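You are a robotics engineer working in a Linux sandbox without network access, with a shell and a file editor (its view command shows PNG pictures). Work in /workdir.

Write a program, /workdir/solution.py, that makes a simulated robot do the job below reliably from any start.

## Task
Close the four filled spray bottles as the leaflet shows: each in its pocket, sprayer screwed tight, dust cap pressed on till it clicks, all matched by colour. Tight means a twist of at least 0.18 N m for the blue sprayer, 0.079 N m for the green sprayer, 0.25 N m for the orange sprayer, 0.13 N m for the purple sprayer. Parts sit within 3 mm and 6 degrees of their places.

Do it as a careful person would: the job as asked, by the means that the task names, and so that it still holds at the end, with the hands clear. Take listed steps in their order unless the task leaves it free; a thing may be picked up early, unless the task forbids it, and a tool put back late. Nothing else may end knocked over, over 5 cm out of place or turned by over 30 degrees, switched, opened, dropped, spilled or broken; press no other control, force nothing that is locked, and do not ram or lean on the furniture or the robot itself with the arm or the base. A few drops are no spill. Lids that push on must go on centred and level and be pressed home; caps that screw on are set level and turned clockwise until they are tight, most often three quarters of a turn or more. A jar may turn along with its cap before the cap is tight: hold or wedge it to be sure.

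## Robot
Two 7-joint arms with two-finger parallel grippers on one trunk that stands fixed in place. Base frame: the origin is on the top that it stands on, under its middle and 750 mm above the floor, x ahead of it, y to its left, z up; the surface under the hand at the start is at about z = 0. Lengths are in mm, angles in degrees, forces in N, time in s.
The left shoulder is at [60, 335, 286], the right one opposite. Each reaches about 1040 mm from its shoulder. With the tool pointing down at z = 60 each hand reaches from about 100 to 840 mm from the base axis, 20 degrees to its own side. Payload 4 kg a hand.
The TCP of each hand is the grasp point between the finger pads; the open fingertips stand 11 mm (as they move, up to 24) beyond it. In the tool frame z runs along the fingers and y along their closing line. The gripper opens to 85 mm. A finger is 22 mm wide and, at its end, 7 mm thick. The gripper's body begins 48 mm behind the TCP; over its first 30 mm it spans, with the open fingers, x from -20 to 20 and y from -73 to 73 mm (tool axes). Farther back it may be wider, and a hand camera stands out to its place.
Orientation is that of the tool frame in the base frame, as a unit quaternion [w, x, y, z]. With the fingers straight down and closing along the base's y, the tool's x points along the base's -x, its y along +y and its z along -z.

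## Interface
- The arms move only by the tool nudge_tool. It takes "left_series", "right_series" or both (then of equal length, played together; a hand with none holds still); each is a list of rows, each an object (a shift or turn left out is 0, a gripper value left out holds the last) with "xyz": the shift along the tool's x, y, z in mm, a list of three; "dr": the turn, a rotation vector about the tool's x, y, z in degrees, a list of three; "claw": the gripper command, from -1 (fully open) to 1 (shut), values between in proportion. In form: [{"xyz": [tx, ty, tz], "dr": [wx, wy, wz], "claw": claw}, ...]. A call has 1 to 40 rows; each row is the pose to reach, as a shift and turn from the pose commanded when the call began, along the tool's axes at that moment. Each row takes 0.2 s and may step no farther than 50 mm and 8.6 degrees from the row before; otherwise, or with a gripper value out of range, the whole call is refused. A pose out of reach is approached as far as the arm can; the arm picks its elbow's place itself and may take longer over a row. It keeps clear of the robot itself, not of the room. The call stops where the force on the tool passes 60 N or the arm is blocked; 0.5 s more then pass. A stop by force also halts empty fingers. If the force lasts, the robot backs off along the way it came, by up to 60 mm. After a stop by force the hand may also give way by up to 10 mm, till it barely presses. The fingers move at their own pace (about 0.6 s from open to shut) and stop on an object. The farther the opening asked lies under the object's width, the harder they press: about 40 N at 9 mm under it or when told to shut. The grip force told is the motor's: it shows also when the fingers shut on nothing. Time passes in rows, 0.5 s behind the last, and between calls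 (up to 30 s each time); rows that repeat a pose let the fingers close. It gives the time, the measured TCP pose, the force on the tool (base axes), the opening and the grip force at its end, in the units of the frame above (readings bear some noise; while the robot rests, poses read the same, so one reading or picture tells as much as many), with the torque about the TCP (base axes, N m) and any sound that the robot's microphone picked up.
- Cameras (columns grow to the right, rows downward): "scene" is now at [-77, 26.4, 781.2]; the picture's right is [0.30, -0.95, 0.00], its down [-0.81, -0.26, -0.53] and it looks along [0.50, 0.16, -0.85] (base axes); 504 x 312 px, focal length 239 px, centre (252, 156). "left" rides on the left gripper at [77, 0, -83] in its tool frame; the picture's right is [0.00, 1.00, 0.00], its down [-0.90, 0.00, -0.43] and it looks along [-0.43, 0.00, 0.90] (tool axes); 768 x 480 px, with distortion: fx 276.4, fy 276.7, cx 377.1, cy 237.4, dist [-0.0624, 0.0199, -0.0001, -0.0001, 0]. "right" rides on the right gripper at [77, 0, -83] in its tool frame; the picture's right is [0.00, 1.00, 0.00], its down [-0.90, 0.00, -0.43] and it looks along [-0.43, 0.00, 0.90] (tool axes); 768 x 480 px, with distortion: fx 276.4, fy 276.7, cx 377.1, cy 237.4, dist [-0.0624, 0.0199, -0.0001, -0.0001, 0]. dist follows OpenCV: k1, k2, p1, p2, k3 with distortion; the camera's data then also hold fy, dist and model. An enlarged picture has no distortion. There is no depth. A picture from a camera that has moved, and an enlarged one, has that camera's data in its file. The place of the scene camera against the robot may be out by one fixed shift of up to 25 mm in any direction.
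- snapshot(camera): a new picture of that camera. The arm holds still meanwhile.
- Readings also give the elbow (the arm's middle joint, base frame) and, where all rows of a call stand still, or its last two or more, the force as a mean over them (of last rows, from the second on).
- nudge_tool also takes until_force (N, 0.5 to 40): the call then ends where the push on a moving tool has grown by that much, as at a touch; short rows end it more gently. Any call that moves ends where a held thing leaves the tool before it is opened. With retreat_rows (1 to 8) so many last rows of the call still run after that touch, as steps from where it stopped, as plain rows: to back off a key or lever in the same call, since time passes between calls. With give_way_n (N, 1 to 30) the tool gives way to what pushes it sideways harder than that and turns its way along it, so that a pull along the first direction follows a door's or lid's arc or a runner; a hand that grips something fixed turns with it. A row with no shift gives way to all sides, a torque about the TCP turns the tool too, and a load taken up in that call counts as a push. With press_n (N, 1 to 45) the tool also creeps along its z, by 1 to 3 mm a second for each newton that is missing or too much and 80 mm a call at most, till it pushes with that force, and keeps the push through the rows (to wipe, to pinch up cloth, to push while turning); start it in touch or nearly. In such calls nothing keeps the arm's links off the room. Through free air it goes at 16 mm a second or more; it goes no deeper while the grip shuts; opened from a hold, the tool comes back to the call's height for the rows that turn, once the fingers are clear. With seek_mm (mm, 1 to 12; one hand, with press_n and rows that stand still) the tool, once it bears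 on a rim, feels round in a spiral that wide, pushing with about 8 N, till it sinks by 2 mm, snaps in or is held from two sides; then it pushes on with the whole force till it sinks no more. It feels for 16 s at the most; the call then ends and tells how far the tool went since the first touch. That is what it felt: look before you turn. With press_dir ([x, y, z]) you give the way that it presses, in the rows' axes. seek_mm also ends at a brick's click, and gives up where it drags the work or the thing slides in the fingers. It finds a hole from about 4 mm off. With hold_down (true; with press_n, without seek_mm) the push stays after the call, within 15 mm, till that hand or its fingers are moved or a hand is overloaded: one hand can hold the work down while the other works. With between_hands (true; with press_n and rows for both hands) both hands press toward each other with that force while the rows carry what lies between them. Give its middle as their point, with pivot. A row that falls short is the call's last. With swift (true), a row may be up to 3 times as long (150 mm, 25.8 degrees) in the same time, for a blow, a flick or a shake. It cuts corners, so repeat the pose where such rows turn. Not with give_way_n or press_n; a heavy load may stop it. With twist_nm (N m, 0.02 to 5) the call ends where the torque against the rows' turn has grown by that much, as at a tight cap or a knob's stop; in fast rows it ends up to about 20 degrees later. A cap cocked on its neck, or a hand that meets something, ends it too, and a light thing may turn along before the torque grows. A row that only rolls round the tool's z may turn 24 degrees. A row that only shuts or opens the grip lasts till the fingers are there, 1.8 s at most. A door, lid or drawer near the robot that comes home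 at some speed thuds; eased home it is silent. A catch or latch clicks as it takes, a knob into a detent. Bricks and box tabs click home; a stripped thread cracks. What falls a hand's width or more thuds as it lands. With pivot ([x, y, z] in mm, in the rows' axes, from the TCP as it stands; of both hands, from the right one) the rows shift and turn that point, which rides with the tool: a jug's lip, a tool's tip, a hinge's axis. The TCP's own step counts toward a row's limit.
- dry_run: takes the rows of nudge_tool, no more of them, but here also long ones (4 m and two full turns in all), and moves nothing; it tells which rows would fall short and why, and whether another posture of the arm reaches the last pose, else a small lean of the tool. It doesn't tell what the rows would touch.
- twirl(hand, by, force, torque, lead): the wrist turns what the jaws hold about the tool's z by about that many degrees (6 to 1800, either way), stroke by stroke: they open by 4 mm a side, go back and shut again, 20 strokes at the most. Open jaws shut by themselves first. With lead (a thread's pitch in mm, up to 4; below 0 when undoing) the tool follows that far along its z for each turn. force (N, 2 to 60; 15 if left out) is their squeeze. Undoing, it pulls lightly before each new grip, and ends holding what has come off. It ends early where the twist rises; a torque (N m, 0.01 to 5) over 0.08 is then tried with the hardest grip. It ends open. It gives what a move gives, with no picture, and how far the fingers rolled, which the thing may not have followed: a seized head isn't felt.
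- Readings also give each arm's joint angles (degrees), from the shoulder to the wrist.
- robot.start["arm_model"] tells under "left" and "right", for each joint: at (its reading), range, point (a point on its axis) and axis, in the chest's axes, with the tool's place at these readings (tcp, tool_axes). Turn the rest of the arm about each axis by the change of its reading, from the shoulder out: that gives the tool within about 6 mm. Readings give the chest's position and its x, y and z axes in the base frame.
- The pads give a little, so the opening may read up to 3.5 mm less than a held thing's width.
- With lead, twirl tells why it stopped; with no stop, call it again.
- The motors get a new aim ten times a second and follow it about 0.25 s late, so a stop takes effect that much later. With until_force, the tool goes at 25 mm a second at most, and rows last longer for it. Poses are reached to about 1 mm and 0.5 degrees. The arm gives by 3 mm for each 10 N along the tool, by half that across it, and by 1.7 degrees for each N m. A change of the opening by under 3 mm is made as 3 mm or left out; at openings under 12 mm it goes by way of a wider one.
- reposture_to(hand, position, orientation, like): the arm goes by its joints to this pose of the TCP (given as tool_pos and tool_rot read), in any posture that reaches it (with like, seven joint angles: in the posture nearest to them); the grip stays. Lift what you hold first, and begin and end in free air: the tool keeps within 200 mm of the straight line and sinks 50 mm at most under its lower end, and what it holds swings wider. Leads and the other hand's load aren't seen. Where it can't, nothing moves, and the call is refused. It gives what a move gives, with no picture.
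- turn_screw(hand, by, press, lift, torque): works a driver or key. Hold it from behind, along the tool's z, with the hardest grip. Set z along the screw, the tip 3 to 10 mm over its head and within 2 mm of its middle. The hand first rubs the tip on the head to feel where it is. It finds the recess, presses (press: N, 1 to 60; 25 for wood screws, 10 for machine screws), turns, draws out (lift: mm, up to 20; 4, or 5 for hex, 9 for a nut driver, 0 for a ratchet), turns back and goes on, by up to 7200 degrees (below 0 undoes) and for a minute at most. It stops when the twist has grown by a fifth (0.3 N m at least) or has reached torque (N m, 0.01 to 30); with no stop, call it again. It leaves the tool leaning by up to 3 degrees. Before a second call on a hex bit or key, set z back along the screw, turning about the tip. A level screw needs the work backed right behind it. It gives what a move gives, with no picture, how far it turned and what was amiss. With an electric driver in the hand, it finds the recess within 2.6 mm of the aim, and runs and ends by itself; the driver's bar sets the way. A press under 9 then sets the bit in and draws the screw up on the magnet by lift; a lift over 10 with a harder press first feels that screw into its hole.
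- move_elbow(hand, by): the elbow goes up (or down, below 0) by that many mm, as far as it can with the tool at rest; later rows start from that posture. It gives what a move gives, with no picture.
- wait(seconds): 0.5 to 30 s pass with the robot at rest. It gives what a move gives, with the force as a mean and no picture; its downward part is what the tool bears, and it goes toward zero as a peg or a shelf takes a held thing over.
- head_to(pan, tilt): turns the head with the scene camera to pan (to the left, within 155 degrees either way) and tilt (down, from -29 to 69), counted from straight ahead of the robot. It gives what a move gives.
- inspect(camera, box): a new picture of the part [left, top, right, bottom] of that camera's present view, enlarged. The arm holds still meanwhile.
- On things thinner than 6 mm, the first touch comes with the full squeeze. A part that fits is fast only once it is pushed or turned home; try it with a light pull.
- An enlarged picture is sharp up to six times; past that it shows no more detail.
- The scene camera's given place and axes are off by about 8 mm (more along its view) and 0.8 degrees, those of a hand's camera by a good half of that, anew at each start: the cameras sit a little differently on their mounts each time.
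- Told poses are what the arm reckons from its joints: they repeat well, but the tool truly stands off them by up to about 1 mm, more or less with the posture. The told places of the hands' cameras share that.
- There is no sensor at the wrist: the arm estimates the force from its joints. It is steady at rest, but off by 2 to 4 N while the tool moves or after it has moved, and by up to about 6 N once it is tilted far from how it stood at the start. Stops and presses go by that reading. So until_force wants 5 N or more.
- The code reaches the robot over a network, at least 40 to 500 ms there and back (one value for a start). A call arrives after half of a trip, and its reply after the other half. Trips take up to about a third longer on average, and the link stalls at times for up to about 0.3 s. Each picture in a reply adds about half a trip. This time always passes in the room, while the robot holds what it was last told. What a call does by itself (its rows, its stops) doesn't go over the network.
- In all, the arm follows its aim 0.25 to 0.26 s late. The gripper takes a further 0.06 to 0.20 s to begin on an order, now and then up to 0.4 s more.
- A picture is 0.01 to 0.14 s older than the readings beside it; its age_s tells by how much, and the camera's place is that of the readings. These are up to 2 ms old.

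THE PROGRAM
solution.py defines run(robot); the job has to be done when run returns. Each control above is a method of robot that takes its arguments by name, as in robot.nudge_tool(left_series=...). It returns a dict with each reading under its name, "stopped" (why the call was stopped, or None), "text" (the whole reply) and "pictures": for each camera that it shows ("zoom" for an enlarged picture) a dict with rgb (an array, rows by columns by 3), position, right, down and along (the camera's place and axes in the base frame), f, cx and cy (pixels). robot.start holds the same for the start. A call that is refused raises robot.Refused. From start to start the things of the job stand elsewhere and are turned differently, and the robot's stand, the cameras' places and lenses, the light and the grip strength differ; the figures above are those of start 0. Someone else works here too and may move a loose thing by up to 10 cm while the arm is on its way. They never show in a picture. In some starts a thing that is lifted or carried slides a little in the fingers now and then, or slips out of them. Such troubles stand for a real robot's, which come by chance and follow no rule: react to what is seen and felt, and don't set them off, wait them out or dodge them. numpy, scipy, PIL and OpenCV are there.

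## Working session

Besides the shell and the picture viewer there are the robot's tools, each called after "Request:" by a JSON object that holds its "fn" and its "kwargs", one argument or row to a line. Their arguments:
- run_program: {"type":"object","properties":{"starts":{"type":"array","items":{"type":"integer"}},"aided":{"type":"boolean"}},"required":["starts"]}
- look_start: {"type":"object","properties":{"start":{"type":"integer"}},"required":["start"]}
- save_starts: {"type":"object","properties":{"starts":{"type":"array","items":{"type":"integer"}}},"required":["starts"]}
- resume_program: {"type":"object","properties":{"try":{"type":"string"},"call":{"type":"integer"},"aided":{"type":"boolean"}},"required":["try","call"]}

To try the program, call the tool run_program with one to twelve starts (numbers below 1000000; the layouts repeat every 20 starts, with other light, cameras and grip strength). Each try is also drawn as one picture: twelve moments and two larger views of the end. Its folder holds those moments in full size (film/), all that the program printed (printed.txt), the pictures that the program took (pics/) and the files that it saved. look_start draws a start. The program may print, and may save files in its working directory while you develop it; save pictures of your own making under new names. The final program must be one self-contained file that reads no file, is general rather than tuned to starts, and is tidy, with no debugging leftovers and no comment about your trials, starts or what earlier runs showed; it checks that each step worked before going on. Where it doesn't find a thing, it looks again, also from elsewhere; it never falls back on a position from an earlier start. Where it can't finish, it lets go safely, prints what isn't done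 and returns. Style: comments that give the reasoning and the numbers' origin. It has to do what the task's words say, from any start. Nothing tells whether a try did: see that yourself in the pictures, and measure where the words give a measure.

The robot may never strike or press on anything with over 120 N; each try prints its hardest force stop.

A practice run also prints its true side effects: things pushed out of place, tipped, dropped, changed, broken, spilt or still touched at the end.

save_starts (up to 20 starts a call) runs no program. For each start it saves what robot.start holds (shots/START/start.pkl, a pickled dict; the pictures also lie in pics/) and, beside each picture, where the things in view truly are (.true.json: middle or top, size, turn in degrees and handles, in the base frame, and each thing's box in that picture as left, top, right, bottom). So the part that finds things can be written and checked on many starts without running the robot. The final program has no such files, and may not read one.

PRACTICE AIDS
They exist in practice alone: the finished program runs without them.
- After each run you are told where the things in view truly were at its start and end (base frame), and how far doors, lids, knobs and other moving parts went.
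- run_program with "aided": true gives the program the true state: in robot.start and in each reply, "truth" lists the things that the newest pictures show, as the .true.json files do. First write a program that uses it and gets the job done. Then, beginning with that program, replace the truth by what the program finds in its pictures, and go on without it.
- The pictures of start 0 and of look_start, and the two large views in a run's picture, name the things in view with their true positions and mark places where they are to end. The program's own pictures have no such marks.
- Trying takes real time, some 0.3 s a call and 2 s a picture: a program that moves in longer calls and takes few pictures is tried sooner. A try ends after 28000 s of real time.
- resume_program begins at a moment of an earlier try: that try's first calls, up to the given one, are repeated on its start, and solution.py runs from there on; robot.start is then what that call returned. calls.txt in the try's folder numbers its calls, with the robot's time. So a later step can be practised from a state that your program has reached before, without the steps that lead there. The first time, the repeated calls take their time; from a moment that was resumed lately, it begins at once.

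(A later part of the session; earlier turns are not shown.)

```bash
cd /workdir; grep -v "^  \[\|^PIC\|cand\|INHAND\|RING" runs/019_start0/log.txt | cut -c1-230 | head -190
```

```text
CALIB right [ 2.56 -1.83  0.31  0.15  0.24  0.33] [302.  221.1  30. ] 16 0.235 [ 0.1 -0.   0.  -0.   0.   0.  -0.1 -0.2 -0.   0.1  0.2 -0.1] {'centre': [302.0, 220.0, 15.0], 'yaw': -90.0, 'tilt': 0, 'foot_top_z': [0.0, 30.0]}
CALIB left [ 0.28  0.76  1.05 -0.26 -0.05 -0.01] [301.8 219.4  30. ] 16 0.186 [ 0.   0.  -0.  -0.  -0.  -0.1 -0.1  0.1  0.1  0.1 -0.1  0. ] {'centre': [302.0, 220.0, 15.0], 'yaw': -90.0, 'tilt': 0, 'foot_top_z': [0.0, 30.0]}
FIND bottle blue [299.6  75.    4. ] 1.0 err [-0.4  0.   0.2]
FIND bottle green [397.6  81.    4. ] 0.96 err [ 0.6 -0.   0.2]
FIND bottle orange [303.5  14.1   4. ] 0.96 err [ 0.5 -0.9  0.2]
FIND bottle purple [401.4  20.3   4. ] 0.88 err [ 0.4 -0.7  0.2]
FIND bottle green [397.3  81.    4. ] 0.93 err [0.3 0.  0.2]
FOOT [339.2 183.3   7.8]
FIND bottle green [338.5 183.7   8. ] 0.97 err [-0.5  0.7  0.2]
OFF [-0.66  0.17  0.  ]
FIND bottle blue [299.9  75.2   4. ] 0.99 err [-0.1  0.2  0.2]
FOOT [339.3 258.3   8. ]
FIND bottle blue [338.6 258.3   8. ] 0.98 err [-0.4  1.3  0.2]
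OFF [-0.71 -0.19  0.  ]
FIND bottle purple [401.1  20.7   4. ] 0.96 err [ 0.1 -0.3  0.2]
FOOT [265.  183.5   7.8]
FIND bottle purple [264.7 183.3   8. ] 0.97 err [-0.3  0.3  0.2]
OFF [ 0.14 -0.22  0.  ]
FIND bottle orange [303.7  14.6   4. ] 0.96 err [ 0.7 -0.4  0.2]
FOOT [264.4 258.7   8.1]
FIND bottle orange [264.2 258.7   8. ] 0.99 err [-0.8  0.7  0.2]
OFF [0.02 0.03 0.  ]
FIND sprayer blue [308.1 374.7  82. ] 0.98 err [ 0.1 -1.3  0.2]
FIND sprayer green [406.4 392.2  82. ] 1.0 err [ 0.4 -0.8  0.2]
FIND sprayer orange [259.  365.8  82. ] 0.99 err [ 0.  -1.2  0.2]
FIND sprayer purple [357.3 383.5  82. ] 0.98 err [ 0.3 -0.5  0.2]
FIND sprayer green [407.  392.7  82. ] 0.96 err [ 1.  -0.3  0.2]
NECK err [-0.3 -0.8  0.2]
FOOT [339.3 181.9  88.8]
FIND sprayer green [339.1 181.2  88.7] 0.87 err [ 0.1 -0.8 -0.1]
FIND sprayer purple [357.5 383.4  82. ] 0.94 err [ 0.5 -0.6  0.2]
NECK err [-0.5 -1.2  0.2]
FOOT [264.8 181.5  88.9]
FIND sprayer purple [265.1 180.5  88.7] 0.91 err [ 0.1 -1.5 -0.1]
FIND sprayer blue [308.4 375.1  82. ] 0.96 err [ 0.4 -0.9  0.2]
NECK err [-0.4 -0.   0.2]
FOOT [339.  256.7  88.9]
FIND sprayer blue [339.1 256.   88.7] 0.94 err [ 0.1 -1.  -0.1]
FIND sprayer orange [259.3 366.3  82. ] 0.96 err [ 0.3 -0.7  0.2]
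NECK err [-0.4 -0.8  0.2]
FOOT [265.1 257.   96.5]
FIND sprayer orange [264.6 255.9  88.7] 0.9 err [-0.4 -1.1 -0.1]
FIND sprayer blue [338.8 257.8  88.7] 0.99 err [-0.2  0.8 -0.1]
YAW blue {'centre': [340.0, 259.0, 52.0], 'yaw': -43.0, 'tilt': 1, 'foot_top_z': [8.0, 97.0]} {'centre': [340.0, 259.0, 63.0], 'yaw': 86.0, 'tilt': 1, 'foot_top_z': [15.0, 110.0]} 231.0
TWIST blue 0 0.1 shoulder 107.1
YAW blue {'centre': [340.0, 259.0, 52.0], 'yaw': -45.0, 'tilt': 1, 'foot_top_z': [8.0, 97.0]} {'centre': [340.0, 259.0, 61.0], 'yaw': -85.0, 'tilt': 1, 'foot_top_z': [14.0, 109.0]} 40.0
TWIST blue 1 0.1 shoulder 110.3
YAW blue {'centre': [339.0, 259.0, 53.0], 'yaw': -99.0, 'tilt': 2, 'foot_top_z': [7.0, 98.0]} {'centre': [340.0, 260.0, 60.0], 'yaw': 113.0, 'tilt': 2, 'foot_top_z': [13.0, 108.0]} 148.0
TWIST blue 2 0.25 shoulder 108.5
YAW blue {'centre': [339.0, 259.0, 53.0], 'yaw': 110.0, 'tilt': 2, 'foot_top_z': [7.0, 98.0]} {'centre': [340.0, 260.0, 60.0], 'yaw': -44.0, 'tilt': 2, 'foot_top_z': [13.0, 108.0]} 154.0
TWIST blue 3 0.3 shoulder 107.8
FIND sprayer green [338.8 183.6  88.7] 0.92 err [-0.2  0.6 -0.1]
YAW green {'centre': [340.0, 185.0, 53.0], 'yaw': -1.0, 'tilt': 2, 'foot_top_z': [7.0, 98.0]} {'centre': [340.0, 185.0, 63.0], 'yaw': 71.0, 'tilt': 2, 'foot_top_z': [15.0, 111.0]} 288.0
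TWIST green 0 0.13 shoulder 107.0
YAW green {'centre': [340.0, 184.0, 52.0], 'yaw': -2.0, 'tilt': 1, 'foot_top_z': [8.0, 97.0]} {'centre': [340.0, 184.0, 61.0], 'yaw': -100.0, 'tilt': 1, 'foot_top_z': [14.0, 109.0]} 98.0
TWIST green 1 -0.05 shoulder 110.0
YAW green {'centre': [340.0, 184.0, 52.0], 'yaw': -61.0, 'tilt': 1, 'foot_top_z': [8.0, 97.0]} {'centre': [340.0, 184.0, 60.0], 'yaw': 92.0, 'tilt': 1, 'foot_top_z': [13.0, 107.0]} 207.0
TWIST green 2 0.43 shoulder 108.2
YAW green {'centre': [340.0, 184.0, 53.0], 'yaw': 143.0, 'tilt': 2, 'foot_top_z': [8.0, 97.0]} {'centre': [340.0, 185.0, 60.0], 'yaw': -65.0, 'tilt': 2, 'foot_top_z': [13.0, 108.0]} 208.0
TWIST green 3 0.25 shoulder 107.8
FIND sprayer orange [264.6 258.6  88.7] 0.93 err [-0.4  1.6 -0.1]
YAW orange {'centre': [265.0, 260.0, 53.0], 'yaw': 37.0, 'tilt': 3, 'foot_top_z': [7.0, 98.0]} {'centre': [265.0, 260.0, 63.0], 'yaw': 78.0, 'tilt': 3, 'foot_top_z': [15.0, 111.0]} 319.0
TWIST orange 0 0.05 shoulder 106.8
YAW orange {'centre': [265.0, 259.0, 52.0], 'yaw': 35.0, 'tilt': 1, 'foot_top_z': [8.0, 97.0]} {'centre': [265.0, 259.0, 61.0], 'yaw': -94.0, 'tilt': 1, 'foot_top_z': [14.0, 108.0]} 129.0
TWIST orange 1 0.1 shoulder 109.6
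YAW orange {'centre': [265.0, 261.0, 53.0], 'yaw': -13.0, 'tilt': 5, 'foot_top_z': [7.0, 99.0]} {'centre': [265.0, 261.0, 61.0], 'yaw': 116.0, 'tilt': 5, 'foot_top_z': [13.0, 109.0]} 231.0
TWIST orange 2 0.33 shoulder 108.4
YAW orange {'centre': [264.0, 260.0, 53.0], 'yaw': -172.0, 'tilt': 4, 'foot_top_z': [7.0, 99.0]} {'centre': [265.0, 261.0, 61.0], 'yaw': -43.0, 'tilt': 4, 'foot_top_z': [13.0, 109.0]} 231.0
TWIST orange 3 0.24 shoulder 107.7
FIND sprayer purple [264.7 183.2  88.7] 0.88 err [-0.3  1.2 -0.1]
YAW purple {'centre': [265.0, 185.0, 53.0], 'yaw': 78.0, 'tilt': 2, 'foot_top_z': [8.0, 98.0]} {'centre': [265.0, 185.0, 63.0], 'yaw': 64.0, 'tilt': 2, 'foot_top_z': [15.0, 111.0]} 14.0
TWIST purple 0 -0.02 shoulder 107.3
YAW purple {'centre': [265.0, 184.0, 52.0], 'yaw': 76.0, 'tilt': 1, 'foot_top_z': [8.0, 97.0]} {'centre': [265.0, 184.0, 61.0], 'yaw': -108.0, 'tilt': 1, 'foot_top_z': [14.0, 108.0]} 184.0
TWIST purple 1 -0.1 shoulder 110.2
YAW purple {'centre': [265.0, 184.0, 52.0], 'yaw': 28.0, 'tilt': 2, 'foot_top_z': [7.0, 97.0]} {'centre': [265.0, 185.0, 60.0], 'yaw': 91.0, 'tilt': 2, 'foot_top_z': [12.0, 108.0]} 297.0
TWIST purple 2 0.31 shoulder 108.5
YAW purple {'centre': [264.0, 185.0, 52.0], 'yaw': -128.0, 'tilt': 2, 'foot_top_z': [8.0, 97.0]} {'centre': [265.0, 185.0, 60.0], 'yaw': -65.0, 'tilt': 2, 'foot_top_z': [13.0, 108.0]} 297.0
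TWIST purple 3 0.12 shoulder 107.4
FIND cap blue [250.5 415.   82. ] 0.98 err [ 0.5 -1.   0.2]
FIND cap green [299.1 423.9  82. ] 0.9 err [ 0.1 -1.1  0.2]
FIND cap orange [348.4 432.8  82. ] 0.94 err [ 0.4 -1.2  0.2]
FIND cap purple [397.3 441.7  82. ] 0.95 err [ 0.3 -0.3  0.2]
FIND cap purple [397.7 441.7  82. ] 0.87 err [ 0.7 -0.3  0.2]
FIND sprayer purple [264.3 182.4  85. ] 0.86 err [ 0.3 -1.6  0.2]
FOOT [265.  182.3 106.7]
CAP {'centre': [264.0, 183.0, 117.0], 'yaw': -36.0, 'tilt': 0, 'foot_top_z': [103.0, 131.0]} {'centre': [264.0, 183.0, 60.0], 'yaw': -66.0, 'tilt': 0, 'foot_top_z': [13.0, 108.0]}
FIND cap orange [348.4 432.7  82. ] 0.87 err [ 0.4 -1.3  0.2]
FIND sprayer orange [264.4 257.1  85. ] 0.86 err [ 0.4 -0.9  0.2]
FOOT [265.3 256.4 106.7]
CAP {'centre': [264.0, 257.0, 116.0], 'yaw': -21.0, 'tilt': 0, 'foot_top_z': [102.0, 130.0]} {'centre': [264.0, 257.0, 60.0], 'yaw': -44.0, 'tilt': 0, 'foot_top_z': [13.0, 108.0]}
FIND cap green [299.2 423.9  82. ] 0.83 err [ 0.2 -1.1  0.2]
FIND sprayer green [339.5 182.1  85. ] 0.79 err [ 0.5 -0.9  0.2]
FOOT [340.  182.7 107.4]
CAP {'centre': [339.0, 183.0, 117.0], 'yaw': -29.0, 'tilt': 0, 'foot_top_z': [103.0, 131.0]} {'centre': [339.0, 183.0, 60.0], 'yaw': -66.0, 'tilt': 0, 'foot_top_z': [13.0, 108.0]}
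FIND cap blue [250.  414.4  82. ] 0.83 err [ 0.  -0.6  0.2]
FIND sprayer blue [340.2 257.2  85. ] 0.9 err [ 1.2 -0.8  0.2]
FOOT [340.7 257.1 107. ]
CAP {'centre': [339.0, 258.0, 117.0], 'yaw': -17.0, 'tilt': 0, 'foot_top_z': [103.0, 131.0]} {'centre': [339.0, 258.0, 60.0], 'yaw': -45.0, 'tilt': 0, 'foot_top_z': [13.0, 108.0]}
```

```bash
cd /workdir; cat src/motion.py; cat src/vision.py; cat src/dev.py
```

```text
import cv2
import numpy as np
from scipy.ndimage import map_coordinates
from scipy.optimize import least_squares
from scipy.spatial.transform import Rotation

UP = np.array([0.0, 0.0, 1.0])
SHOULDER = {"left": np.array([60.0, 335.0, 286.0]), "right": np.array([60.0, -335.0, 286.0])}


def wrap(angle):
    return (angle + 180.0) % 360.0 - 180.0


def bearing(v):
    return float(np.degrees(np.arctan2(v[1], v[0])))


def toward(angle):
    return np.array([np.cos(np.radians(angle)), np.sin(np.radians(angle)), 0.0])


def at(xy, z):
    return np.array([xy[0], xy[1], z], float)


def frame(heading, lean=0.0):
    """Tool axes with the camera toward `heading` and the wrist leaned that way too."""
    out, c, s = toward(heading), np.cos(np.radians(lean)), np.sin(np.radians(lean))
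    x, z = c * out - s * UP, -s * out - c * UP
    return np.column_stack([x, np.cross(z, x), z])


def claw(width):
    return float(np.clip(1.0 - 2.0 * width / 85.0, -1.0, 1.0))


class Arm:
    def __init__(self, robot, side, readings):
        self.robot, self.side, self.readings = robot, side, readings

    def read(self, name):
        return np.array(self.readings[f"{self.side}_{name}"], float)

    @property
    def pos(self):
        return self.read("tool_pos")

    @property
    def rot(self):
        return Rotation.from_quat(np.roll(self.read("tool_rot"), -1)).as_matrix()

    @property
    def width(self):
        return float(self.read("grip_width"))

    @property
    def lean(self):
        return float(np.degrees(np.arcsin(-self.rot[2, 0])))

    @property
    def heading(self):
        roll = self.read("joint angles")[6] * (1 if self.side == "right" else -1)
        near = bearing(self.pos - SHOULDER[self.side]) + roll
        return near + wrap(bearing(self.rot[:, 0]) - near)

    def play(self, rows, **options):
        reply = self.robot.nudge_tool(**{f"{self.side}_series": rows}, **options)
        self.readings.update(reply)
        LOG(self, rows, options, reply)
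        return reply

    def grip(self, width):
        self.play([{"claw": claw(width)}])
        return self.width

    def shift(self, by, rows=1, hold=0, **options):
        d = self.rot.T @ np.asarray(by, float)
        steps = list(range(1, rows + 1)) + [rows] * hold
        return self.play([{"xyz": (d * k / rows).tolist()} for k in steps], **options)

    def go(self, pos, heading=None, lean=None, width=None, step=40.0, hold=1, **options):
        pos = np.asarray(pos, float)
        goal = np.array([self.heading if heading is None else heading, self.lean if lean is None else lean])
        while True:
            p0, r0, a0 = self.pos, self.rot, np.array([self.heading, self.lean])
            turn = np.linalg.norm(goal - a0)
            n = max(1, int(np.ceil(np.linalg.norm(pos - p0) / step)), int(np.ceil(turn / 7.5)))
            most = 36 if turn < 160 else min(36, int(n * 160 / turn))
            rows = []
            for k in range(1, min(n, most) + 1):
                dr = Rotation.from_matrix(r0.T @ frame(*(a0 + (goal - a0) * k / n))).as_rotvec(degrees=True)
                rows.append({"xyz": (r0.T @ (pos - p0) * k / n).tolist(), "dr": dr.tolist()})
                if width is not None:
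                    rows[-1]["claw"] = claw(width)
            reply = self.play(rows + rows[-1:] * (hold if n <= most else 0), **options)
            if n <= most or reply["stopped"]:
                return reply

HUE = {"orange": 24.0, "green": 144.0, "blue": 214.0, "purple": 264.0}
ARC = np.radians(np.arange(0.0, 360.0, 10.0))


class View:
    def __init__(self, picture, tool_rot, mount):
        self.rgb = cv2.GaussianBlur(picture["rgb"].astype(np.float32), (0, 0), 0.6)
        u, _, vt = np.linalg.svd(np.array([picture["right"], picture["down"], picture["along"]]).T)
        self.told_eye, self.told_axes = np.array(picture["position"], float), u @ vt
        self.focal = np.array([picture["f"], picture.get("fy", picture["f"])])
        self.centre = np.array([picture["cx"], picture["cy"]])
        self.dist = np.array(picture.get("dist", np.zeros(5)), float)
        self.tool_rot, self.tints = tool_rot, {}
        self.aim(mount)

    def aim(self, mount):
        self.eye = self.told_eye + self.tool_rot @ mount[:3]
        self.axes = Rotation.from_rotvec(self.tool_rot @ mount[3:], degrees=True).as_matrix() @ self.told_axes

    def project(self, points):
        q = (points - self.eye) @ self.axes
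        x = np.clip(q[..., :2] / np.maximum(q[..., 2:], 1e-3), -3.0, 3.0)
        k1, k2, p1, p2, k3 = self.dist
        r2 = (x * x).sum(-1, keepdims=True)
        skew = np.array([p2, p1])
        x = x * (1 + r2 * (k1 + r2 * (k2 + r2 * k3)) + 2 * (x @ skew)[..., None]) + r2 * skew
        return x * self.focal + self.centre

    def tint(self, colour):
        if colour not in self.tints:
            r, g, b = np.moveaxis(self.rgb, -1, 0)
            chroma = ((r - (g + b) / 2) + 0.866j * (g - b)) * np.exp(-1j * np.radians(HUE[colour]))
            self.tints[colour] = np.maximum(chroma.real - 1.5 * np.abs(chroma.imag), 0).astype(np.float32)
        return self.tints[colour]

    def sample(self, colour, uv):
        return map_coordinates(self.tint(colour), [uv[..., 1], uv[..., 0]], order=1, cval=np.nan)


def spokes(angles):
    return np.stack([np.cos(angles), np.sin(angles), 0 * angles], -1)


def circle(r, z, angles, out, up=0.0):
    s = spokes(angles)
    return np.stack([r * s + z * UP, np.cross(UP, s), out * s + up * UP], 1)


def flanks(r, low, high, eye, out):
    away = np.hypot(eye[0], eye[1])
    sides = spokes(np.arctan2(eye[1], eye[0]) + np.array([1, -1]) * np.arccos(min(r / away, 1.0)))
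    return np.array([[r * s + z * UP, UP, out * s] for s in sides for z in np.arange(low + 1.0, high, 2.0)])


def ring(eye):
    return np.vstack([circle(30.5, 0.0, ARC, 3.0), circle(24.0, 0.0, ARC, -3.0)])


def band(eye):
    near = np.arctan2(eye[1], eye[0]) + np.radians(np.linspace(-66, 66, 22))
    return np.vstack([circle(19.6, BAND[1], near, 0.0, 4.5), circle(19.6, BAND[0], near, 0.0, -4.5)])


BAND = [46.0, 56.0]


def stack(*drums):
    def outline(eye):
        edge = np.vstack([part for r, low, high in drums for part in
                          (circle(r, low, ARC, 2.2), circle(r, high, ARC, 2.2), flanks(r, low, high, eye, 2.2))])
        # Keep the points just outside of which the line of sight misses every drum.
        ray = edge[:, 0] + 0.1 * edge[:, 2] - eye
        free = np.ones(len(edge), bool)
        for r, low, high in drums:
            ends = np.sort((np.array([low, high]) - eye[2]) / ray[:, 2:], axis=1)
            t = np.clip(-(ray[:, :2] @ eye[:2]) / (ray[:, :2] ** 2).sum(1), ends[:, 0], ends[:, 1])
            free &= np.linalg.norm(eye[:2] + t[:, None] * ray[:, :2], axis=1) > r
        return edge[free]
    return outline


sprayer = stack((11.0, 0.0, 16.0), (8.25, 16.0, 22.5), (6.65, 22.5, 41.0))
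cap = stack((9.75, 0.0, 28.5))


def trace(view, shape, foot, rot=np.eye(3)):
    edge = shape((view.eye - foot) @ rot)
    point, along, outward = np.moveaxis(edge @ rot.T, 1, 0)
    uv = view.project(foot + point)
    normal = (view.project(foot + point + 0.01 * along) - uv)[:, ::-1] * (1, -1)
    normal /= np.linalg.norm(normal, axis=1, keepdims=True) + 1e-12
    margin = ((view.project(foot + point + outward) - uv) * normal).sum(1, keepdims=True)
    return edge[:, 0], uv, normal * np.sign(margin), np.maximum(np.abs(margin), 1.5)


def match(view, shape, colour, foot, shifts):
    points, _, normal, margin = (a[::2] for a in trace(view, shape, foot))
    uv = view.project(points + (foot + shifts)[:, None])
    inner, outer = view.sample(colour, uv - margin * normal), view.sample(colour, uv + margin * normal)
    return np.nan_to_num(np.clip((inner - outer) / np.maximum(inner, 25.0), -0.8, 0.8) / 0.8).mean(1)


def search(view, shape, colour, around, radius, count=1):
    grid = np.mgrid[-15:16:2, -15:16:2, :1].reshape(3, -1).T.astype(float)
    n = int(np.ceil((radius - 16) / 32))
    found = []
    for tile in around + 32.0 * np.mgrid[-n:n + 1, -n:n + 1, :1].reshape(3, -1).T:
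        if np.linalg.norm(tile - around) > radius + 20:
            continue
        box = view.project(tile + shape(view.eye - tile)[::5, 0] + grid[[0, 15, -16, -1], None]).reshape(-1, 2)
        (u0, v0), (u1, v1) = np.maximum(box.min(0), 0).astype(int), np.maximum(box.max(0), 0).astype(int)
        if view.tint(colour)[v0:v1, u0:u1].max(initial=0) < 15:
            continue
        score = match(view, shape, colour, tile, grid)
        found.append((float(score.max()), tile + grid[score.argmax()]))
    best = []
    for score, foot in sorted(found, key=lambda f: -f[0]):
        if len(best) < count and all(np.linalg.norm(foot - other) > 20 for _, other in best):
            best.append((score, foot))
    return best


def edges(view, shape, colour, foot, rot=np.eye(3), reach=2.0):
    points, uv, normal, _ = trace(view, shape, foot, rot)
    scale = view.focal[0] / max(1.0, (foot + rot @ points.mean(0) - view.eye) @ view.axes[:, 2])
    span = max(3.0, reach * scale)
    steps = np.arange(-span - 1.0, span + 1.01, 0.25)
    profile = view.sample(colour, uv[:, None] + steps[:, None] * normal[:, None])
    seen = np.isfinite(profile).all(1)
    profile = np.nan_to_num(profile)
    fall = profile[:, :-8] - profile[:, 8:]
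    peak = fall.argmax(1)
    strength = fall.max(1)
    weight = np.maximum(fall - 0.5 * strength[:, None], 0) * (np.abs(np.arange(fall.shape[1]) - peak[:, None]) <= 8)
    offset = (weight * steps[4:-4]).sum(1) / (weight.sum(1) + 1e-9)
    good = seen & (strength > 5) & (peak > 0) & (peak < fall.shape[1] - 1)
    return points[good], (uv + offset[:, None] * normal)[good], normal[good], len(points), scale


def misfit(view, found, foot, rot=np.eye(3)):
    points, uv, normal, _, scale = found
    return ((view.project(foot + points @ rot.T) - uv) * normal).sum(1)


def refine(view, shape, colour, foot):
    share = 0.0
    for reach in (2.5, 1.5):
        found = edges(view, shape, colour, foot, reach=reach)
        if len(found[0]) < 10:
            return foot, 0.0
        fit = least_squares(lambda d: np.append(misfit(view, found, foot + at(d, 0)), 0.1 * d), np.zeros(2), loss="cauchy", f_scale=0.7)
        foot = foot + at(fit.x, 0)
        share = (np.abs(fit.fun[:-2]) < max(1.0, 0.6 * found[4])).sum() / found[3]
    return foot, share


def judge(view, shape, colour, foot):
    foot, share = refine(view, shape, colour, foot)
    return foot, (share + match(view, shape, colour, foot, np.zeros((1, 3)))[0]) / 2

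import pickle
np.set_printoptions(suppress=True,precision=2,linewidth=200)
_LOGF=open('log.txt','w')
TRUE={}
BOT={'blue':'fresh','green':'mint','orange':'orange','purple':'lavender'}
def note(*a):
    print(*a,file=_LOGF,flush=True)
def LOG(arm, rows, options, reply):
    s=arm.side
    extra=[l for l in reply['text'].split('\n') if l and not l.startswith(('left_','right_','chest','head','time','left joints','right joints'))]
    note(f"  [{reply['time']:.0f}] {s[0]} n{len(rows)}", options or '', reply[s+'_tool_pos'], 'h%.0f l%.0f'%(arm.heading,arm.lean), 'j',[round(j) for j in reply[s+'_joint angles']],'F',reply[s+'_force'],'Tz',reply[s+'_wrist_torque'][2],'w',reply[s+'_grip_width'], extra or '')
NPIC=[0]
def keep(reply, arm, name, mount=None):
    NPIC[0]+=1
    TRUE.clear(); TRUE.update({t['name']:{k:t.get(k) for k in ('centre','yaw','tilt','foot_top_z')} for t in reply.get('truth') or []})
    p=dict(list(reply['pictures'].values())[0]); p['truth']=reply.get('truth'); p['tool']=(arm.pos,arm.rot,arm.width); p['side']=arm.side; p['mount']=mount
    p['rgb']=cv2.imencode('.png',p['rgb'])[1]
    pickle.dump(p,open(f'{NPIC[0]:03d}_{name}.pkl','wb'))
    note('PIC',NPIC[0],name)
    return reply
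def truth_error(kind,colour,foot):
    n,h={'bottle':(BOT[colour]+' cleaner bottle',44.2),'sprayer':(colour+' sprayer',-24.8),'cap':(colour+' dust cap',14.2)}[kind]
    if n not in TRUE: return np.full(3,np.nan)
    return (foot-(np.array(TRUE[n]['centre'])-h*UP)).round(1)
def yaw_note(robot,arm,colour):
    if 'truth' not in robot.start: return
    keep(robot.snapshot(camera=arm.side),arm,'yaw')
    a,b=TRUE.get(BOT[colour]+' cleaner bottle'),TRUE.get(colour+' sprayer')
    note('YAW',colour,a,b,a and b and (a['yaw']-b['yaw'])%360)
```

```bash
cd /workdir; cat src/job.py; ls runs | tail -20
```

```text
COLOURS = ("blue", "green", "orange", "purple")
SHAPE = {"bottle": band, "sprayer": sprayer, "cap": cap}
RING_Z, FLOOR_Z, TRAY_Z, RACK_Z = 30.0, 8.0, 4.0, 82.0
NECK_Z, SET_ON_Z, SCREWED_Z = 96.5, 88.7, 85.0
TIP = 23.5
PARK = {"left": ((230.0, 490.0, 430.0), 20.0), "right": ((330.0, -270.0, 350.0), 45.0)}
PRESS = {"blue": 45.0, "green": 30.0, "orange": 53.0, "purple": 36.0}


class Unfinished(Exception):
    pass


def span(a, b):
    return float(np.linalg.norm(np.asarray(a)[:2] - np.asarray(b)[:2]))


class Job:
    def __init__(self, robot):
        self.robot = robot
        readings = dict(robot.start)
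        self.arms = {side: Arm(robot, side, readings) for side in SHOULDER}
        self.left, self.right = self.arms["left"], self.arms["right"]
        self.mount = {side: np.zeros(6) for side in SHOULDER}
        self.pocket, self.place, self.off_centre, self.active = {}, {}, {}, None

    def look(self, arm, name="x"):
        reply = self.robot.snapshot(camera=arm.side)
        keep(reply, arm, name, self.mount[arm.side])
        return View(reply["pictures"][arm.side], arm.rot, self.mount[arm.side])

    def park(self, arm):
        pos, heading = PARK[arm.side]
        if arm.pos[2] < 190:
            arm.go(at(arm.pos, 195.0))
        if arm.side == "left":
            arm.go([340.0, 400.0, 330.0], min(arm.heading, 120.0), 0.0)
        arm.go(pos, heading, 0.0, width=40.0)
        arm.readings.update(self.robot.move_elbow(hand=arm.side, by=100))

    def use(self, arm):
        if self.active is not arm:
            self.park(self.right if arm is self.left else self.left)
            if self.active is not None:
                arm.go([340.0, 400.0, 300.0] if arm is self.left else [320.0, 60.0, 260.0], None, 0.0)
            self.active = arm
        return arm

    def arm_for(self, xy):
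        far = span(xy, SHOULDER["right"]) > 690.0 and span(xy, SHOULDER["left"]) > 235.0
        return self.left if far else self.right

    @property
    def block(self):
        return np.mean(list(self.pocket.values()), axis=0)

    def find_rings(self, view, around, radius):
        found = {}
        for colour in COLOURS:
            for score, foot in search(view, ring, colour, at(around.get(colour), RING_Z), radius):
                if score > 0.45:
                    found[colour] = refine(view, ring, colour, foot)[0]
        return found

    def find_block(self):
        arm = self.use(self.right)
        for pos in ([310.0, 130.0, 320.0], [260.0, 180.0, 280.0], [360.0, 60.0, 340.0]):
            arm.go(pos, 180.0, 0.0, width=85.0, hold=2)
            found = self.find_rings(self.look(arm, "survey"), dict.fromkeys(COLOURS, (280.0, 220.0)), 260.0)
            if len(found) == 4:
                self.pocket = found
                return
        raise Unfinished("the block is not to be seen")

    def calibrate(self, arm):
        poses = [((0, 0), 195.0, 90.0), ((70, -30), 130.0, 90.0), ((70, -30), 130.0, -80.0), ((0, 0), 195.0, -80.0)]
        views, shots = [], []
        for offset, z, heading in poses[::1 if arm is self.right else -1]:
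            arm.go(at(self.block[:2] + offset, z), heading, 0.0, width=85.0, hold=2)
            view = self.look(arm, "calib")
            found = self.find_rings(view, self.pocket, 30.0)
            shots += [(len(views), c, edges(view, ring, c, foot)) for c, foot in found.items()]
            views.append(view)

        def residuals(x, most):
            feet = {c: at(xy, RING_Z) for c, xy in zip(COLOURS, x[6:14].reshape(4, 2))}
            slack = x[14:].reshape(-1, 3)
            for view in views:
                view.aim(x[:6])
            pixels = np.concatenate([misfit(views[k], found, feet[c] + slack[k]) for k, c, found in shots])
            gaps = np.sort([span(feet[a], feet[b]) for a in COLOURS for b in COLOURS if a < b])
            square = gaps - 75.0 * np.sqrt([1, 1, 1, 1, 2, 2])
            return np.concatenate([most * np.tanh(pixels / most), square / 0.1, x[:3] / 3.0, x[3:6] / 0.4, x[14:] / 0.4])

        x = np.concatenate([np.zeros(6)] + [self.pocket[c][:2] for c in COLOURS] + [np.zeros(3 * len(views))])
        for most in (50.0, 1.0):
            fit = least_squares(residuals, x, args=(most,))
            x = fit.x
        self.mount[arm.side] = fit.x[:6]
        self.pocket = {c: at(xy, RING_Z) for c, xy in zip(COLOURS, fit.x[6:14].reshape(4, 2))}
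        note("CALIB", arm.side, fit.x[:6].round(2), self.block.round(1), len(shots), fit.fun.std().round(3), fit.x[14:].round(1), TRUE.get("capping block"))

    def track_block(self, view):
        found = self.find_rings(view, self.pocket, 14.0)
        if len(found) < 2:
            found = self.find_rings(view, self.pocket, 140.0)
        if len(found) < 2:
            return None
        old, new = (np.array([complex(*d[c][:2]) for c in found]) for d in (self.pocket, found))
        turn = np.vdot(old - old.mean(), new - new.mean())
        before = self.block
        for c, foot in self.pocket.items():
            z = (complex(*foot[:2]) - old.mean()) * turn / abs(turn) + new.mean()
            self.pocket[c] = at((z.real, z.imag), RING_Z)
        note("BLOCK", len(found), self.block.round(1), (self.block - before).round(1), np.degrees(np.angle(turn)).round(1))
        return span(before, self.block)

    def find_pocket(self, view, colour):
        for score, foot in search(view, ring, colour, self.pocket[colour], 14.0):
            foot, quality = judge(view, ring, colour, foot)
            note("RING", colour, foot.round(1), round(quality, 2), (foot - self.pocket[colour]).round(1))
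            if quality > 0.35 and span(foot, self.pocket[colour]) < 5.0:
                return foot
        self.track_block(view)
        return self.pocket[colour]

    def make_room(self):
        nearest = min(span(p, SHOULDER["left"]) for p in self.pocket.values())
        if nearest > 143.0:
            return
        arm = self.use(self.right)
        a, b = sorted(self.pocket.values(), key=lambda p: -p[0])[:2]
        heading = wrap(2 * (bearing(a - b) + 90.0)) / 2
        wall = (a + b) / 2
        by = next((d for d in range(8, 42) if min(span(p + (d, 0, 0), SHOULDER["left"]) for p in self.pocket.values()) > 148.0), 42)
        arm.go(at(wall, 150.0), heading, 0.0, width=48.0)
        arm.go(at(wall, 62.0), hold=2)
        arm.go(at(wall, 38.0), until_force=10)
        arm.grip(30.0)
        arm.shift((by, 0.0, 0.0), rows=8, hold=1)
        arm.grip(46.0)
        arm.shift(60.0 * UP, rows=3)
        self.pocket = {c: p + (by, 0, 0) for c, p in self.pocket.items()}
        arm.go(at(self.block, 195.0), width=85.0, hold=2)
        self.track_block(self.look(arm, "shifted"))

    def find(self, view, kind, colour, around, radius):
        best = None
        for _, foot in search(view, SHAPE[kind], colour, around, radius, count=3):
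            foot, quality = judge(view, SHAPE[kind], colour, foot)
            sight = foot + 50.0 * UP - view.eye
            behind = view.eye + sight * (RING_Z - view.eye[2]) / sight[2]
            if kind == "bottle" and span(foot, self.pocket[colour]) > 8.0 and span(behind, self.pocket[colour]) < 45.0:
                continue
            rival = {"sprayer": cap, "cap": sprayer}.get(kind)
            other = judge(view, rival, colour, foot)[1] if rival else 0.0
            note("   cand", kind, colour, foot.round(1), round(quality, 2), round(other, 2))
            if quality > max(0.6, other, best[0] if best else 0.0):
                best = quality, foot
        if best:
            note("FIND", kind, colour, best[1].round(1), round(best[0], 2), "err", truth_error(kind, colour, best[1]))

    def survey(self, arm, kind, colours):
        if kind == "bottle":
            around = at(self.block + (50.0, -190.0, 0.0), TRAY_Z)
            poses = [(around + (0, 130, 0), 90.0), (around + (-70, 110, 0), 120.0), (around + (60, 90, 0), 50.0)]
        else:
            around = at(self.block + (20.0, 205.0, 0.0), RACK_Z)
            poses = [(around + (50, -30, 0), 0.0), (around + (20, -90, 0), -70.0), (around + (90, -50, 0), -30.0)]
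        missing = list(colours)
        for pos, heading in poses:
            arm.go(at(pos, 200.0 if kind == "bottle" else 250.0), heading, 0.0, width=85.0, hold=2)
            view = self.look(arm, "survey_" + kind)
            for colour in list(missing):
                foot = self.find(view, kind, colour, around, 220.0)
                if foot is not None:
                    self.place[kind, colour] = foot
                    missing.remove(colour)
            if not missing:
                return
        raise Unfinished(f"the {' and '.join(missing)} {kind} is not to be seen")

    def take(self, arm, kind, colour, heading, lean, grasp, hover, opening, squeeze, size):
        for _ in range(5):
            foot = self.place[kind, colour]
            above = foot + grasp + hover
            arm.go(at(above, max(above[2], min(arm.pos[2], 200.0))), heading, lean, width=opening)
            arm.go(above, heading, lean, hold=2)
            seen = self.find(self.look(arm, f"hover_{kind}_{colour}"), kind, colour, foot, 16.0)
            if seen is None:
                self.survey(arm, kind, [colour])
                continue
            self.place[kind, colour] = seen
            arm.go(at(seen + grasp, above[2] - 8.0), heading, lean, hold=2)
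            if arm.go(seen + grasp, heading, lean, step=10.0, hold=1, until_force=8)["stopped"]:
                arm.go(above, heading, lean)
                continue
            if abs(arm.grip(squeeze) - size) < 3.0:
                held = arm.rot.T @ (seen - arm.pos)
                held[1] = 0.0
                return held
            arm.grip(opening)
            arm.go(at(arm.pos, above[2]), heading, lean)
        raise Unfinished(f"the {colour} {kind} could not be picked up")

    def carry(self, arm, held, foot, heading, lean, **options):
        return arm.go(foot - frame(heading, lean) @ held, heading, lean, **options)

    def in_hand(self, arm, view, kind, colour, held, lean):
        upright = arm.rot @ frame(0.0, lean).T
        foot = arm.pos + arm.rot @ held
        for dof in (3, 5):
            x = np.zeros(5)
            pose = lambda x: (foot + upright @ x[:3], upright @ Rotation.from_rotvec(at(x[3:], 0), degrees=True).as_matrix())
            for reach in (3.0, 1.5):
                found = edges(view, SHAPE[kind], colour, *pose(x), reach=reach)
                if len(found[0]) < 10:
                    note("INHAND none")
                    return
                fit = least_squares(lambda y: misfit(view, found, *pose(np.r_[y, np.zeros(5 - dof)])), x[:dof], loss="cauchy", f_scale=0.7)
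                x[:dof] = fit.x
            note("INHAND", kind, colour, dof, x.round(2), "share", ((np.abs(fit.fun) < 1).sum() / found[3]).round(2), "true", upright.T @ -truth_error(kind, colour, foot), "w", arm.width)

    def seat_bottle(self, colour):
        arm = self.use(self.arm_for(self.pocket[colour]))
        held = self.take(arm, "bottle", colour, 90.0, 0.0, 62.0 * UP, np.array([0.0, 45.0, 75.0]), 60.0, 30.0, 38.8)
        arm.shift(108.0 * UP, rows=6, hold=1)
        self.in_hand(arm, self.look(arm, "lifted_bottle_" + colour), "bottle", colour, held, 0.0)
        heading = 45.0
        self.carry(arm, held, at(self.pocket[colour], 112.0), heading, 0.0, step=20.0)
        self.carry(arm, held, at(self.pocket[colour], 45.0), heading, 0.0, step=20.0, hold=2)
        view = self.look(arm, "over_bottle_" + colour)
        self.in_hand(arm, view, "bottle", colour, held, 0.0)
        pocket = self.find_pocket(view, colour)
        self.carry(arm, held, at(pocket, 35.0), heading, 0.0, hold=2)
        self.carry(arm, held, at(pocket, FLOOR_Z - 4.0), heading, 0.0, step=5.0, until_force=8)
        note("FOOT", (arm.pos + arm.rot @ held).round(1))
        arm.grip(52.0)
        arm.shift(60.0 * UP, rows=2)
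        arm.go(at(self.pocket[colour] + 35.0 * toward(heading), 150.0), hold=2)
        view = self.look(arm, "seated_" + colour)
        foot = self.find(view, "bottle", colour, at(self.pocket[colour], FLOOR_Z), 10.0)
        if foot is None:
            raise Unfinished("bottle not seated")
        self.off_centre[colour] = at(foot - self.find_pocket(view, colour), 0.0)
        note("OFF", self.off_centre[colour])
        arm.go(at(arm.pos, 180.0))

    def rack_heading(self):
        row = np.array([p[:2] for (kind, _), p in self.place.items() if kind == "sprayer"])
        return wrap(2 * bearing(np.linalg.svd(row - row.mean(0))[2][0])) / 2

    def lean_for(self, poses):
        for lean in np.arange(0.0, 28.0, 2.0):
            wrists = [tips - (TIP + 310.0) * frame(heading, lean)[:, 2] for tips, heading in poses]
            if min(np.linalg.norm(w - SHOULDER["left"]) for w in wrists) > 256.0:
                break
        return float(lean)

    def take_from_rack(self, kind, colour, tips_z, size, squeeze, end_z):
        arm = self.use(self.left)
        bottle = self.pocket[colour] + self.off_centre[colour]
        heading = bearing(bottle - SHOULDER["left"])
        lean = self.lean_for([(self.place[kind, colour] + tips_z * UP, self.row), (at(bottle, end_z + tips_z - 10.0), heading)])
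        x, _, z = frame(self.row, lean).T
        grasp = (tips_z + 7.0 * np.sin(np.radians(lean))) * UP - TIP * z - 0.18 * lean * x
        held = self.take(arm, kind, colour, self.row, lean, grasp, 50.0 * UP, 38.0, squeeze, size)
        return arm, held, heading, lean

    def set_sprayer(self, colour):
        arm, held, heading, lean = self.take_from_rack("sprayer", colour, 3.5, 22.0, 10.0, SET_ON_Z)
        self.in_hand(arm, self.look(arm, "gripped_sprayer_" + colour), "sprayer", colour, held, lean)
        bend = arm.rot.T @ (7.0 * toward(self.row - 90.0))
        arm.shift(35.0 * UP, rows=3)
        arm.shift(45.0 * UP - 0.5 * arm.rot @ bend, rows=5)
        self.carry(arm, held, at(self.place["sprayer", colour], 215.0), self.row, lean, hold=2)
        self.in_hand(arm, self.look(arm, "lifted_sprayer_" + colour), "sprayer", colour, held, lean)
        bottle = self.pocket[colour] + self.off_centre[colour]
        bend = frame(heading, lean) @ bend
        self.carry(arm, held, at(bottle - bend, 215.0), heading, lean, step=25.0)
        self.carry(arm, held, at(bottle - bend, NECK_Z + 80.0), heading, lean, hold=2)
        view = self.look(arm, "over_sprayer_" + colour)
        self.in_hand(arm, view, "sprayer", colour, held, lean)
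        bottle = self.find_pocket(view, colour) + self.off_centre[colour]
        note("NECK err", truth_error("bottle", colour, at(bottle, FLOOR_Z)))
        self.carry(arm, held, at(bottle - bend, NECK_Z + 64.0), heading, lean, step=4.0, until_force=6)
        self.carry(arm, held, at(bottle, NECK_Z + 34.0), heading, lean, step=4.0, until_force=6)
        self.carry(arm, held, at(bottle, NECK_Z + 5.0), heading, lean, step=4.0, hold=2, until_force=6)
        view = self.look(arm, "near_sprayer_" + colour)
        self.in_hand(arm, view, "sprayer", colour, held, lean)
        self.find_pocket(view, colour)
        self.carry(arm, held, at(bottle, SET_ON_Z - 5.0), heading, lean, step=3.0, until_force=7)
        note("FOOT", (arm.pos + arm.rot @ held).round(1))
        arm.grip(36.0)
        arm.shift(55.0 * UP, rows=3, hold=2)
        self.find(self.look(arm, "set_sprayer_" + colour), "sprayer", colour, at(bottle, SET_ON_Z), 10.0)
        arm.shift(30.0 * UP)

    def screw(self, colour):
        bottle = self.pocket[colour] + self.off_centre[colour]
        arm = self.use(self.arm_for(bottle))
        first, stroke = 90.0, 170.0
        arm.go(at(bottle, 190.0), first, 0.0, width=40.0)
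        arm.go(at(bottle, 172.0), first, 0.0, hold=2)
        foot = self.find(self.look(arm, "screw_" + colour), "sprayer", colour, at(bottle, SET_ON_Z), 10.0)
        if foot is None:
            raise Unfinished("no sprayer to screw")
        shoulder = SET_ON_Z + 16.0
        for k in range(4):
            arm.go(at(foot, shoulder + TIP + 12.0), first, 0.0, width=28.0, hold=1)
            arm.go(at(foot, shoulder + TIP + 2.5), first, 0.0, hold=2)
            arm.grip(0.0)
            press = 30.0 if k < 2 else PRESS[colour]
            arm.play([{}] * 6, press_n=min(press, 45.0))
            if press > 45.0:
                arm.play([{"xyz": [0, 0, 0.33 * (press - 45.0)]}] * 2)
            shoulder = arm.pos[2] - TIP
            rows = [{"xyz": [0, 0, 3.0 * a / 360.0], "dr": [0, 0, a]} for a in np.linspace(0, stroke, 18)[1:]]
            arm.play(rows)
            loaded = arm.read("wrist_torque")[2]
            yaw_note(self.robot, arm, colour)
            arm.shift(0.33 * arm.read("force")[2] * UP)
            arm.grip(28.0)
            note("TWIST", colour, k, round(loaded - arm.read("wrist_torque")[2], 2), "shoulder", round(shoulder, 1))
            arm.shift(8.0 * UP)
            if k < 3:
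                arm.play([{"dr": [0, 0, -a]} for a in np.linspace(0, stroke, 9)[1:]])
        arm.go(at(foot, 185.0), None, 0.0)

    def set_cap(self, colour):
        arm, held, heading, lean = self.take_from_rack("cap", colour, 10.0, 19.5, 14.0, SCREWED_Z + 16.0)
        self.in_hand(arm, self.look(arm, "gripped_cap_" + colour), "cap", colour, held, lean)
        arm.shift(62.0 * UP, rows=4)
        bottle = self.pocket[colour] + self.off_centre[colour]
        self.carry(arm, held, at(bottle, 150.0), heading, lean, step=25.0, hold=2)
        view = self.look(arm, "over_cap_" + colour)
        self.in_hand(arm, view, "cap", colour, held, lean)
        foot = self.find(view, "sprayer", colour, at(bottle, SCREWED_Z), 10.0)
        if foot is None:
            foot = self.find_pocket(view, colour)
        self.carry(arm, held, at(foot, 131.0), heading, lean, hold=2)
        self.carry(arm, held, at(foot, 96.0), heading, lean, step=3.0, until_force=7)
        note("FOOT", (arm.pos + arm.rot @ held).round(1))
        for _ in range(5):
            arm.shift(-1.6 * UP, hold=1)
        arm.shift(0.33 * arm.read("force")[2] * UP)
        arm.grip(34.0)
        arm.shift(50.0 * UP, rows=3, hold=2)
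        self.look(arm, "capped_" + colour)
        note("CAP", TRUE.get(colour + " dust cap"), TRUE.get(colour + " sprayer"))

    def do(self):
        self.find_block()
        self.calibrate(self.right)
        self.make_room()
        self.calibrate(self.use(self.left))
        self.survey(self.use(self.right), "bottle", COLOURS)
        for colour in sorted(COLOURS, key=lambda c: -self.place["bottle", c][1]):
            self.seat_bottle(colour)
        self.survey(self.use(self.left), "sprayer", COLOURS)
        self.row = self.rack_heading()
        for colour in sorted(COLOURS, key=lambda c: -self.place["sprayer", c][0]):
            self.set_sprayer(colour)
        for colour in sorted(COLOURS, key=lambda c: self.arm_for(self.pocket[c]).side):
            self.screw(colour)
        self.survey(self.use(self.left), "cap", COLOURS)
        for colour in sorted(COLOURS, key=lambda c: -self.place["cap", c][0]):
            self.set_cap(colour)
        self.park(self.left)


def run(robot):
    try:
        Job(robot).do()
    except Unfinished as why:
        print("Not done:", why)
006_start0
007_start0
008_start0
009_start0
010_start0
011_start0
012_start0
013_start0
014_start1
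014_start14
014_start18
014_start3
015_start3
016_start3
017_start0
018_start0
019_start0
019_start25
019_start3
019_start8
```

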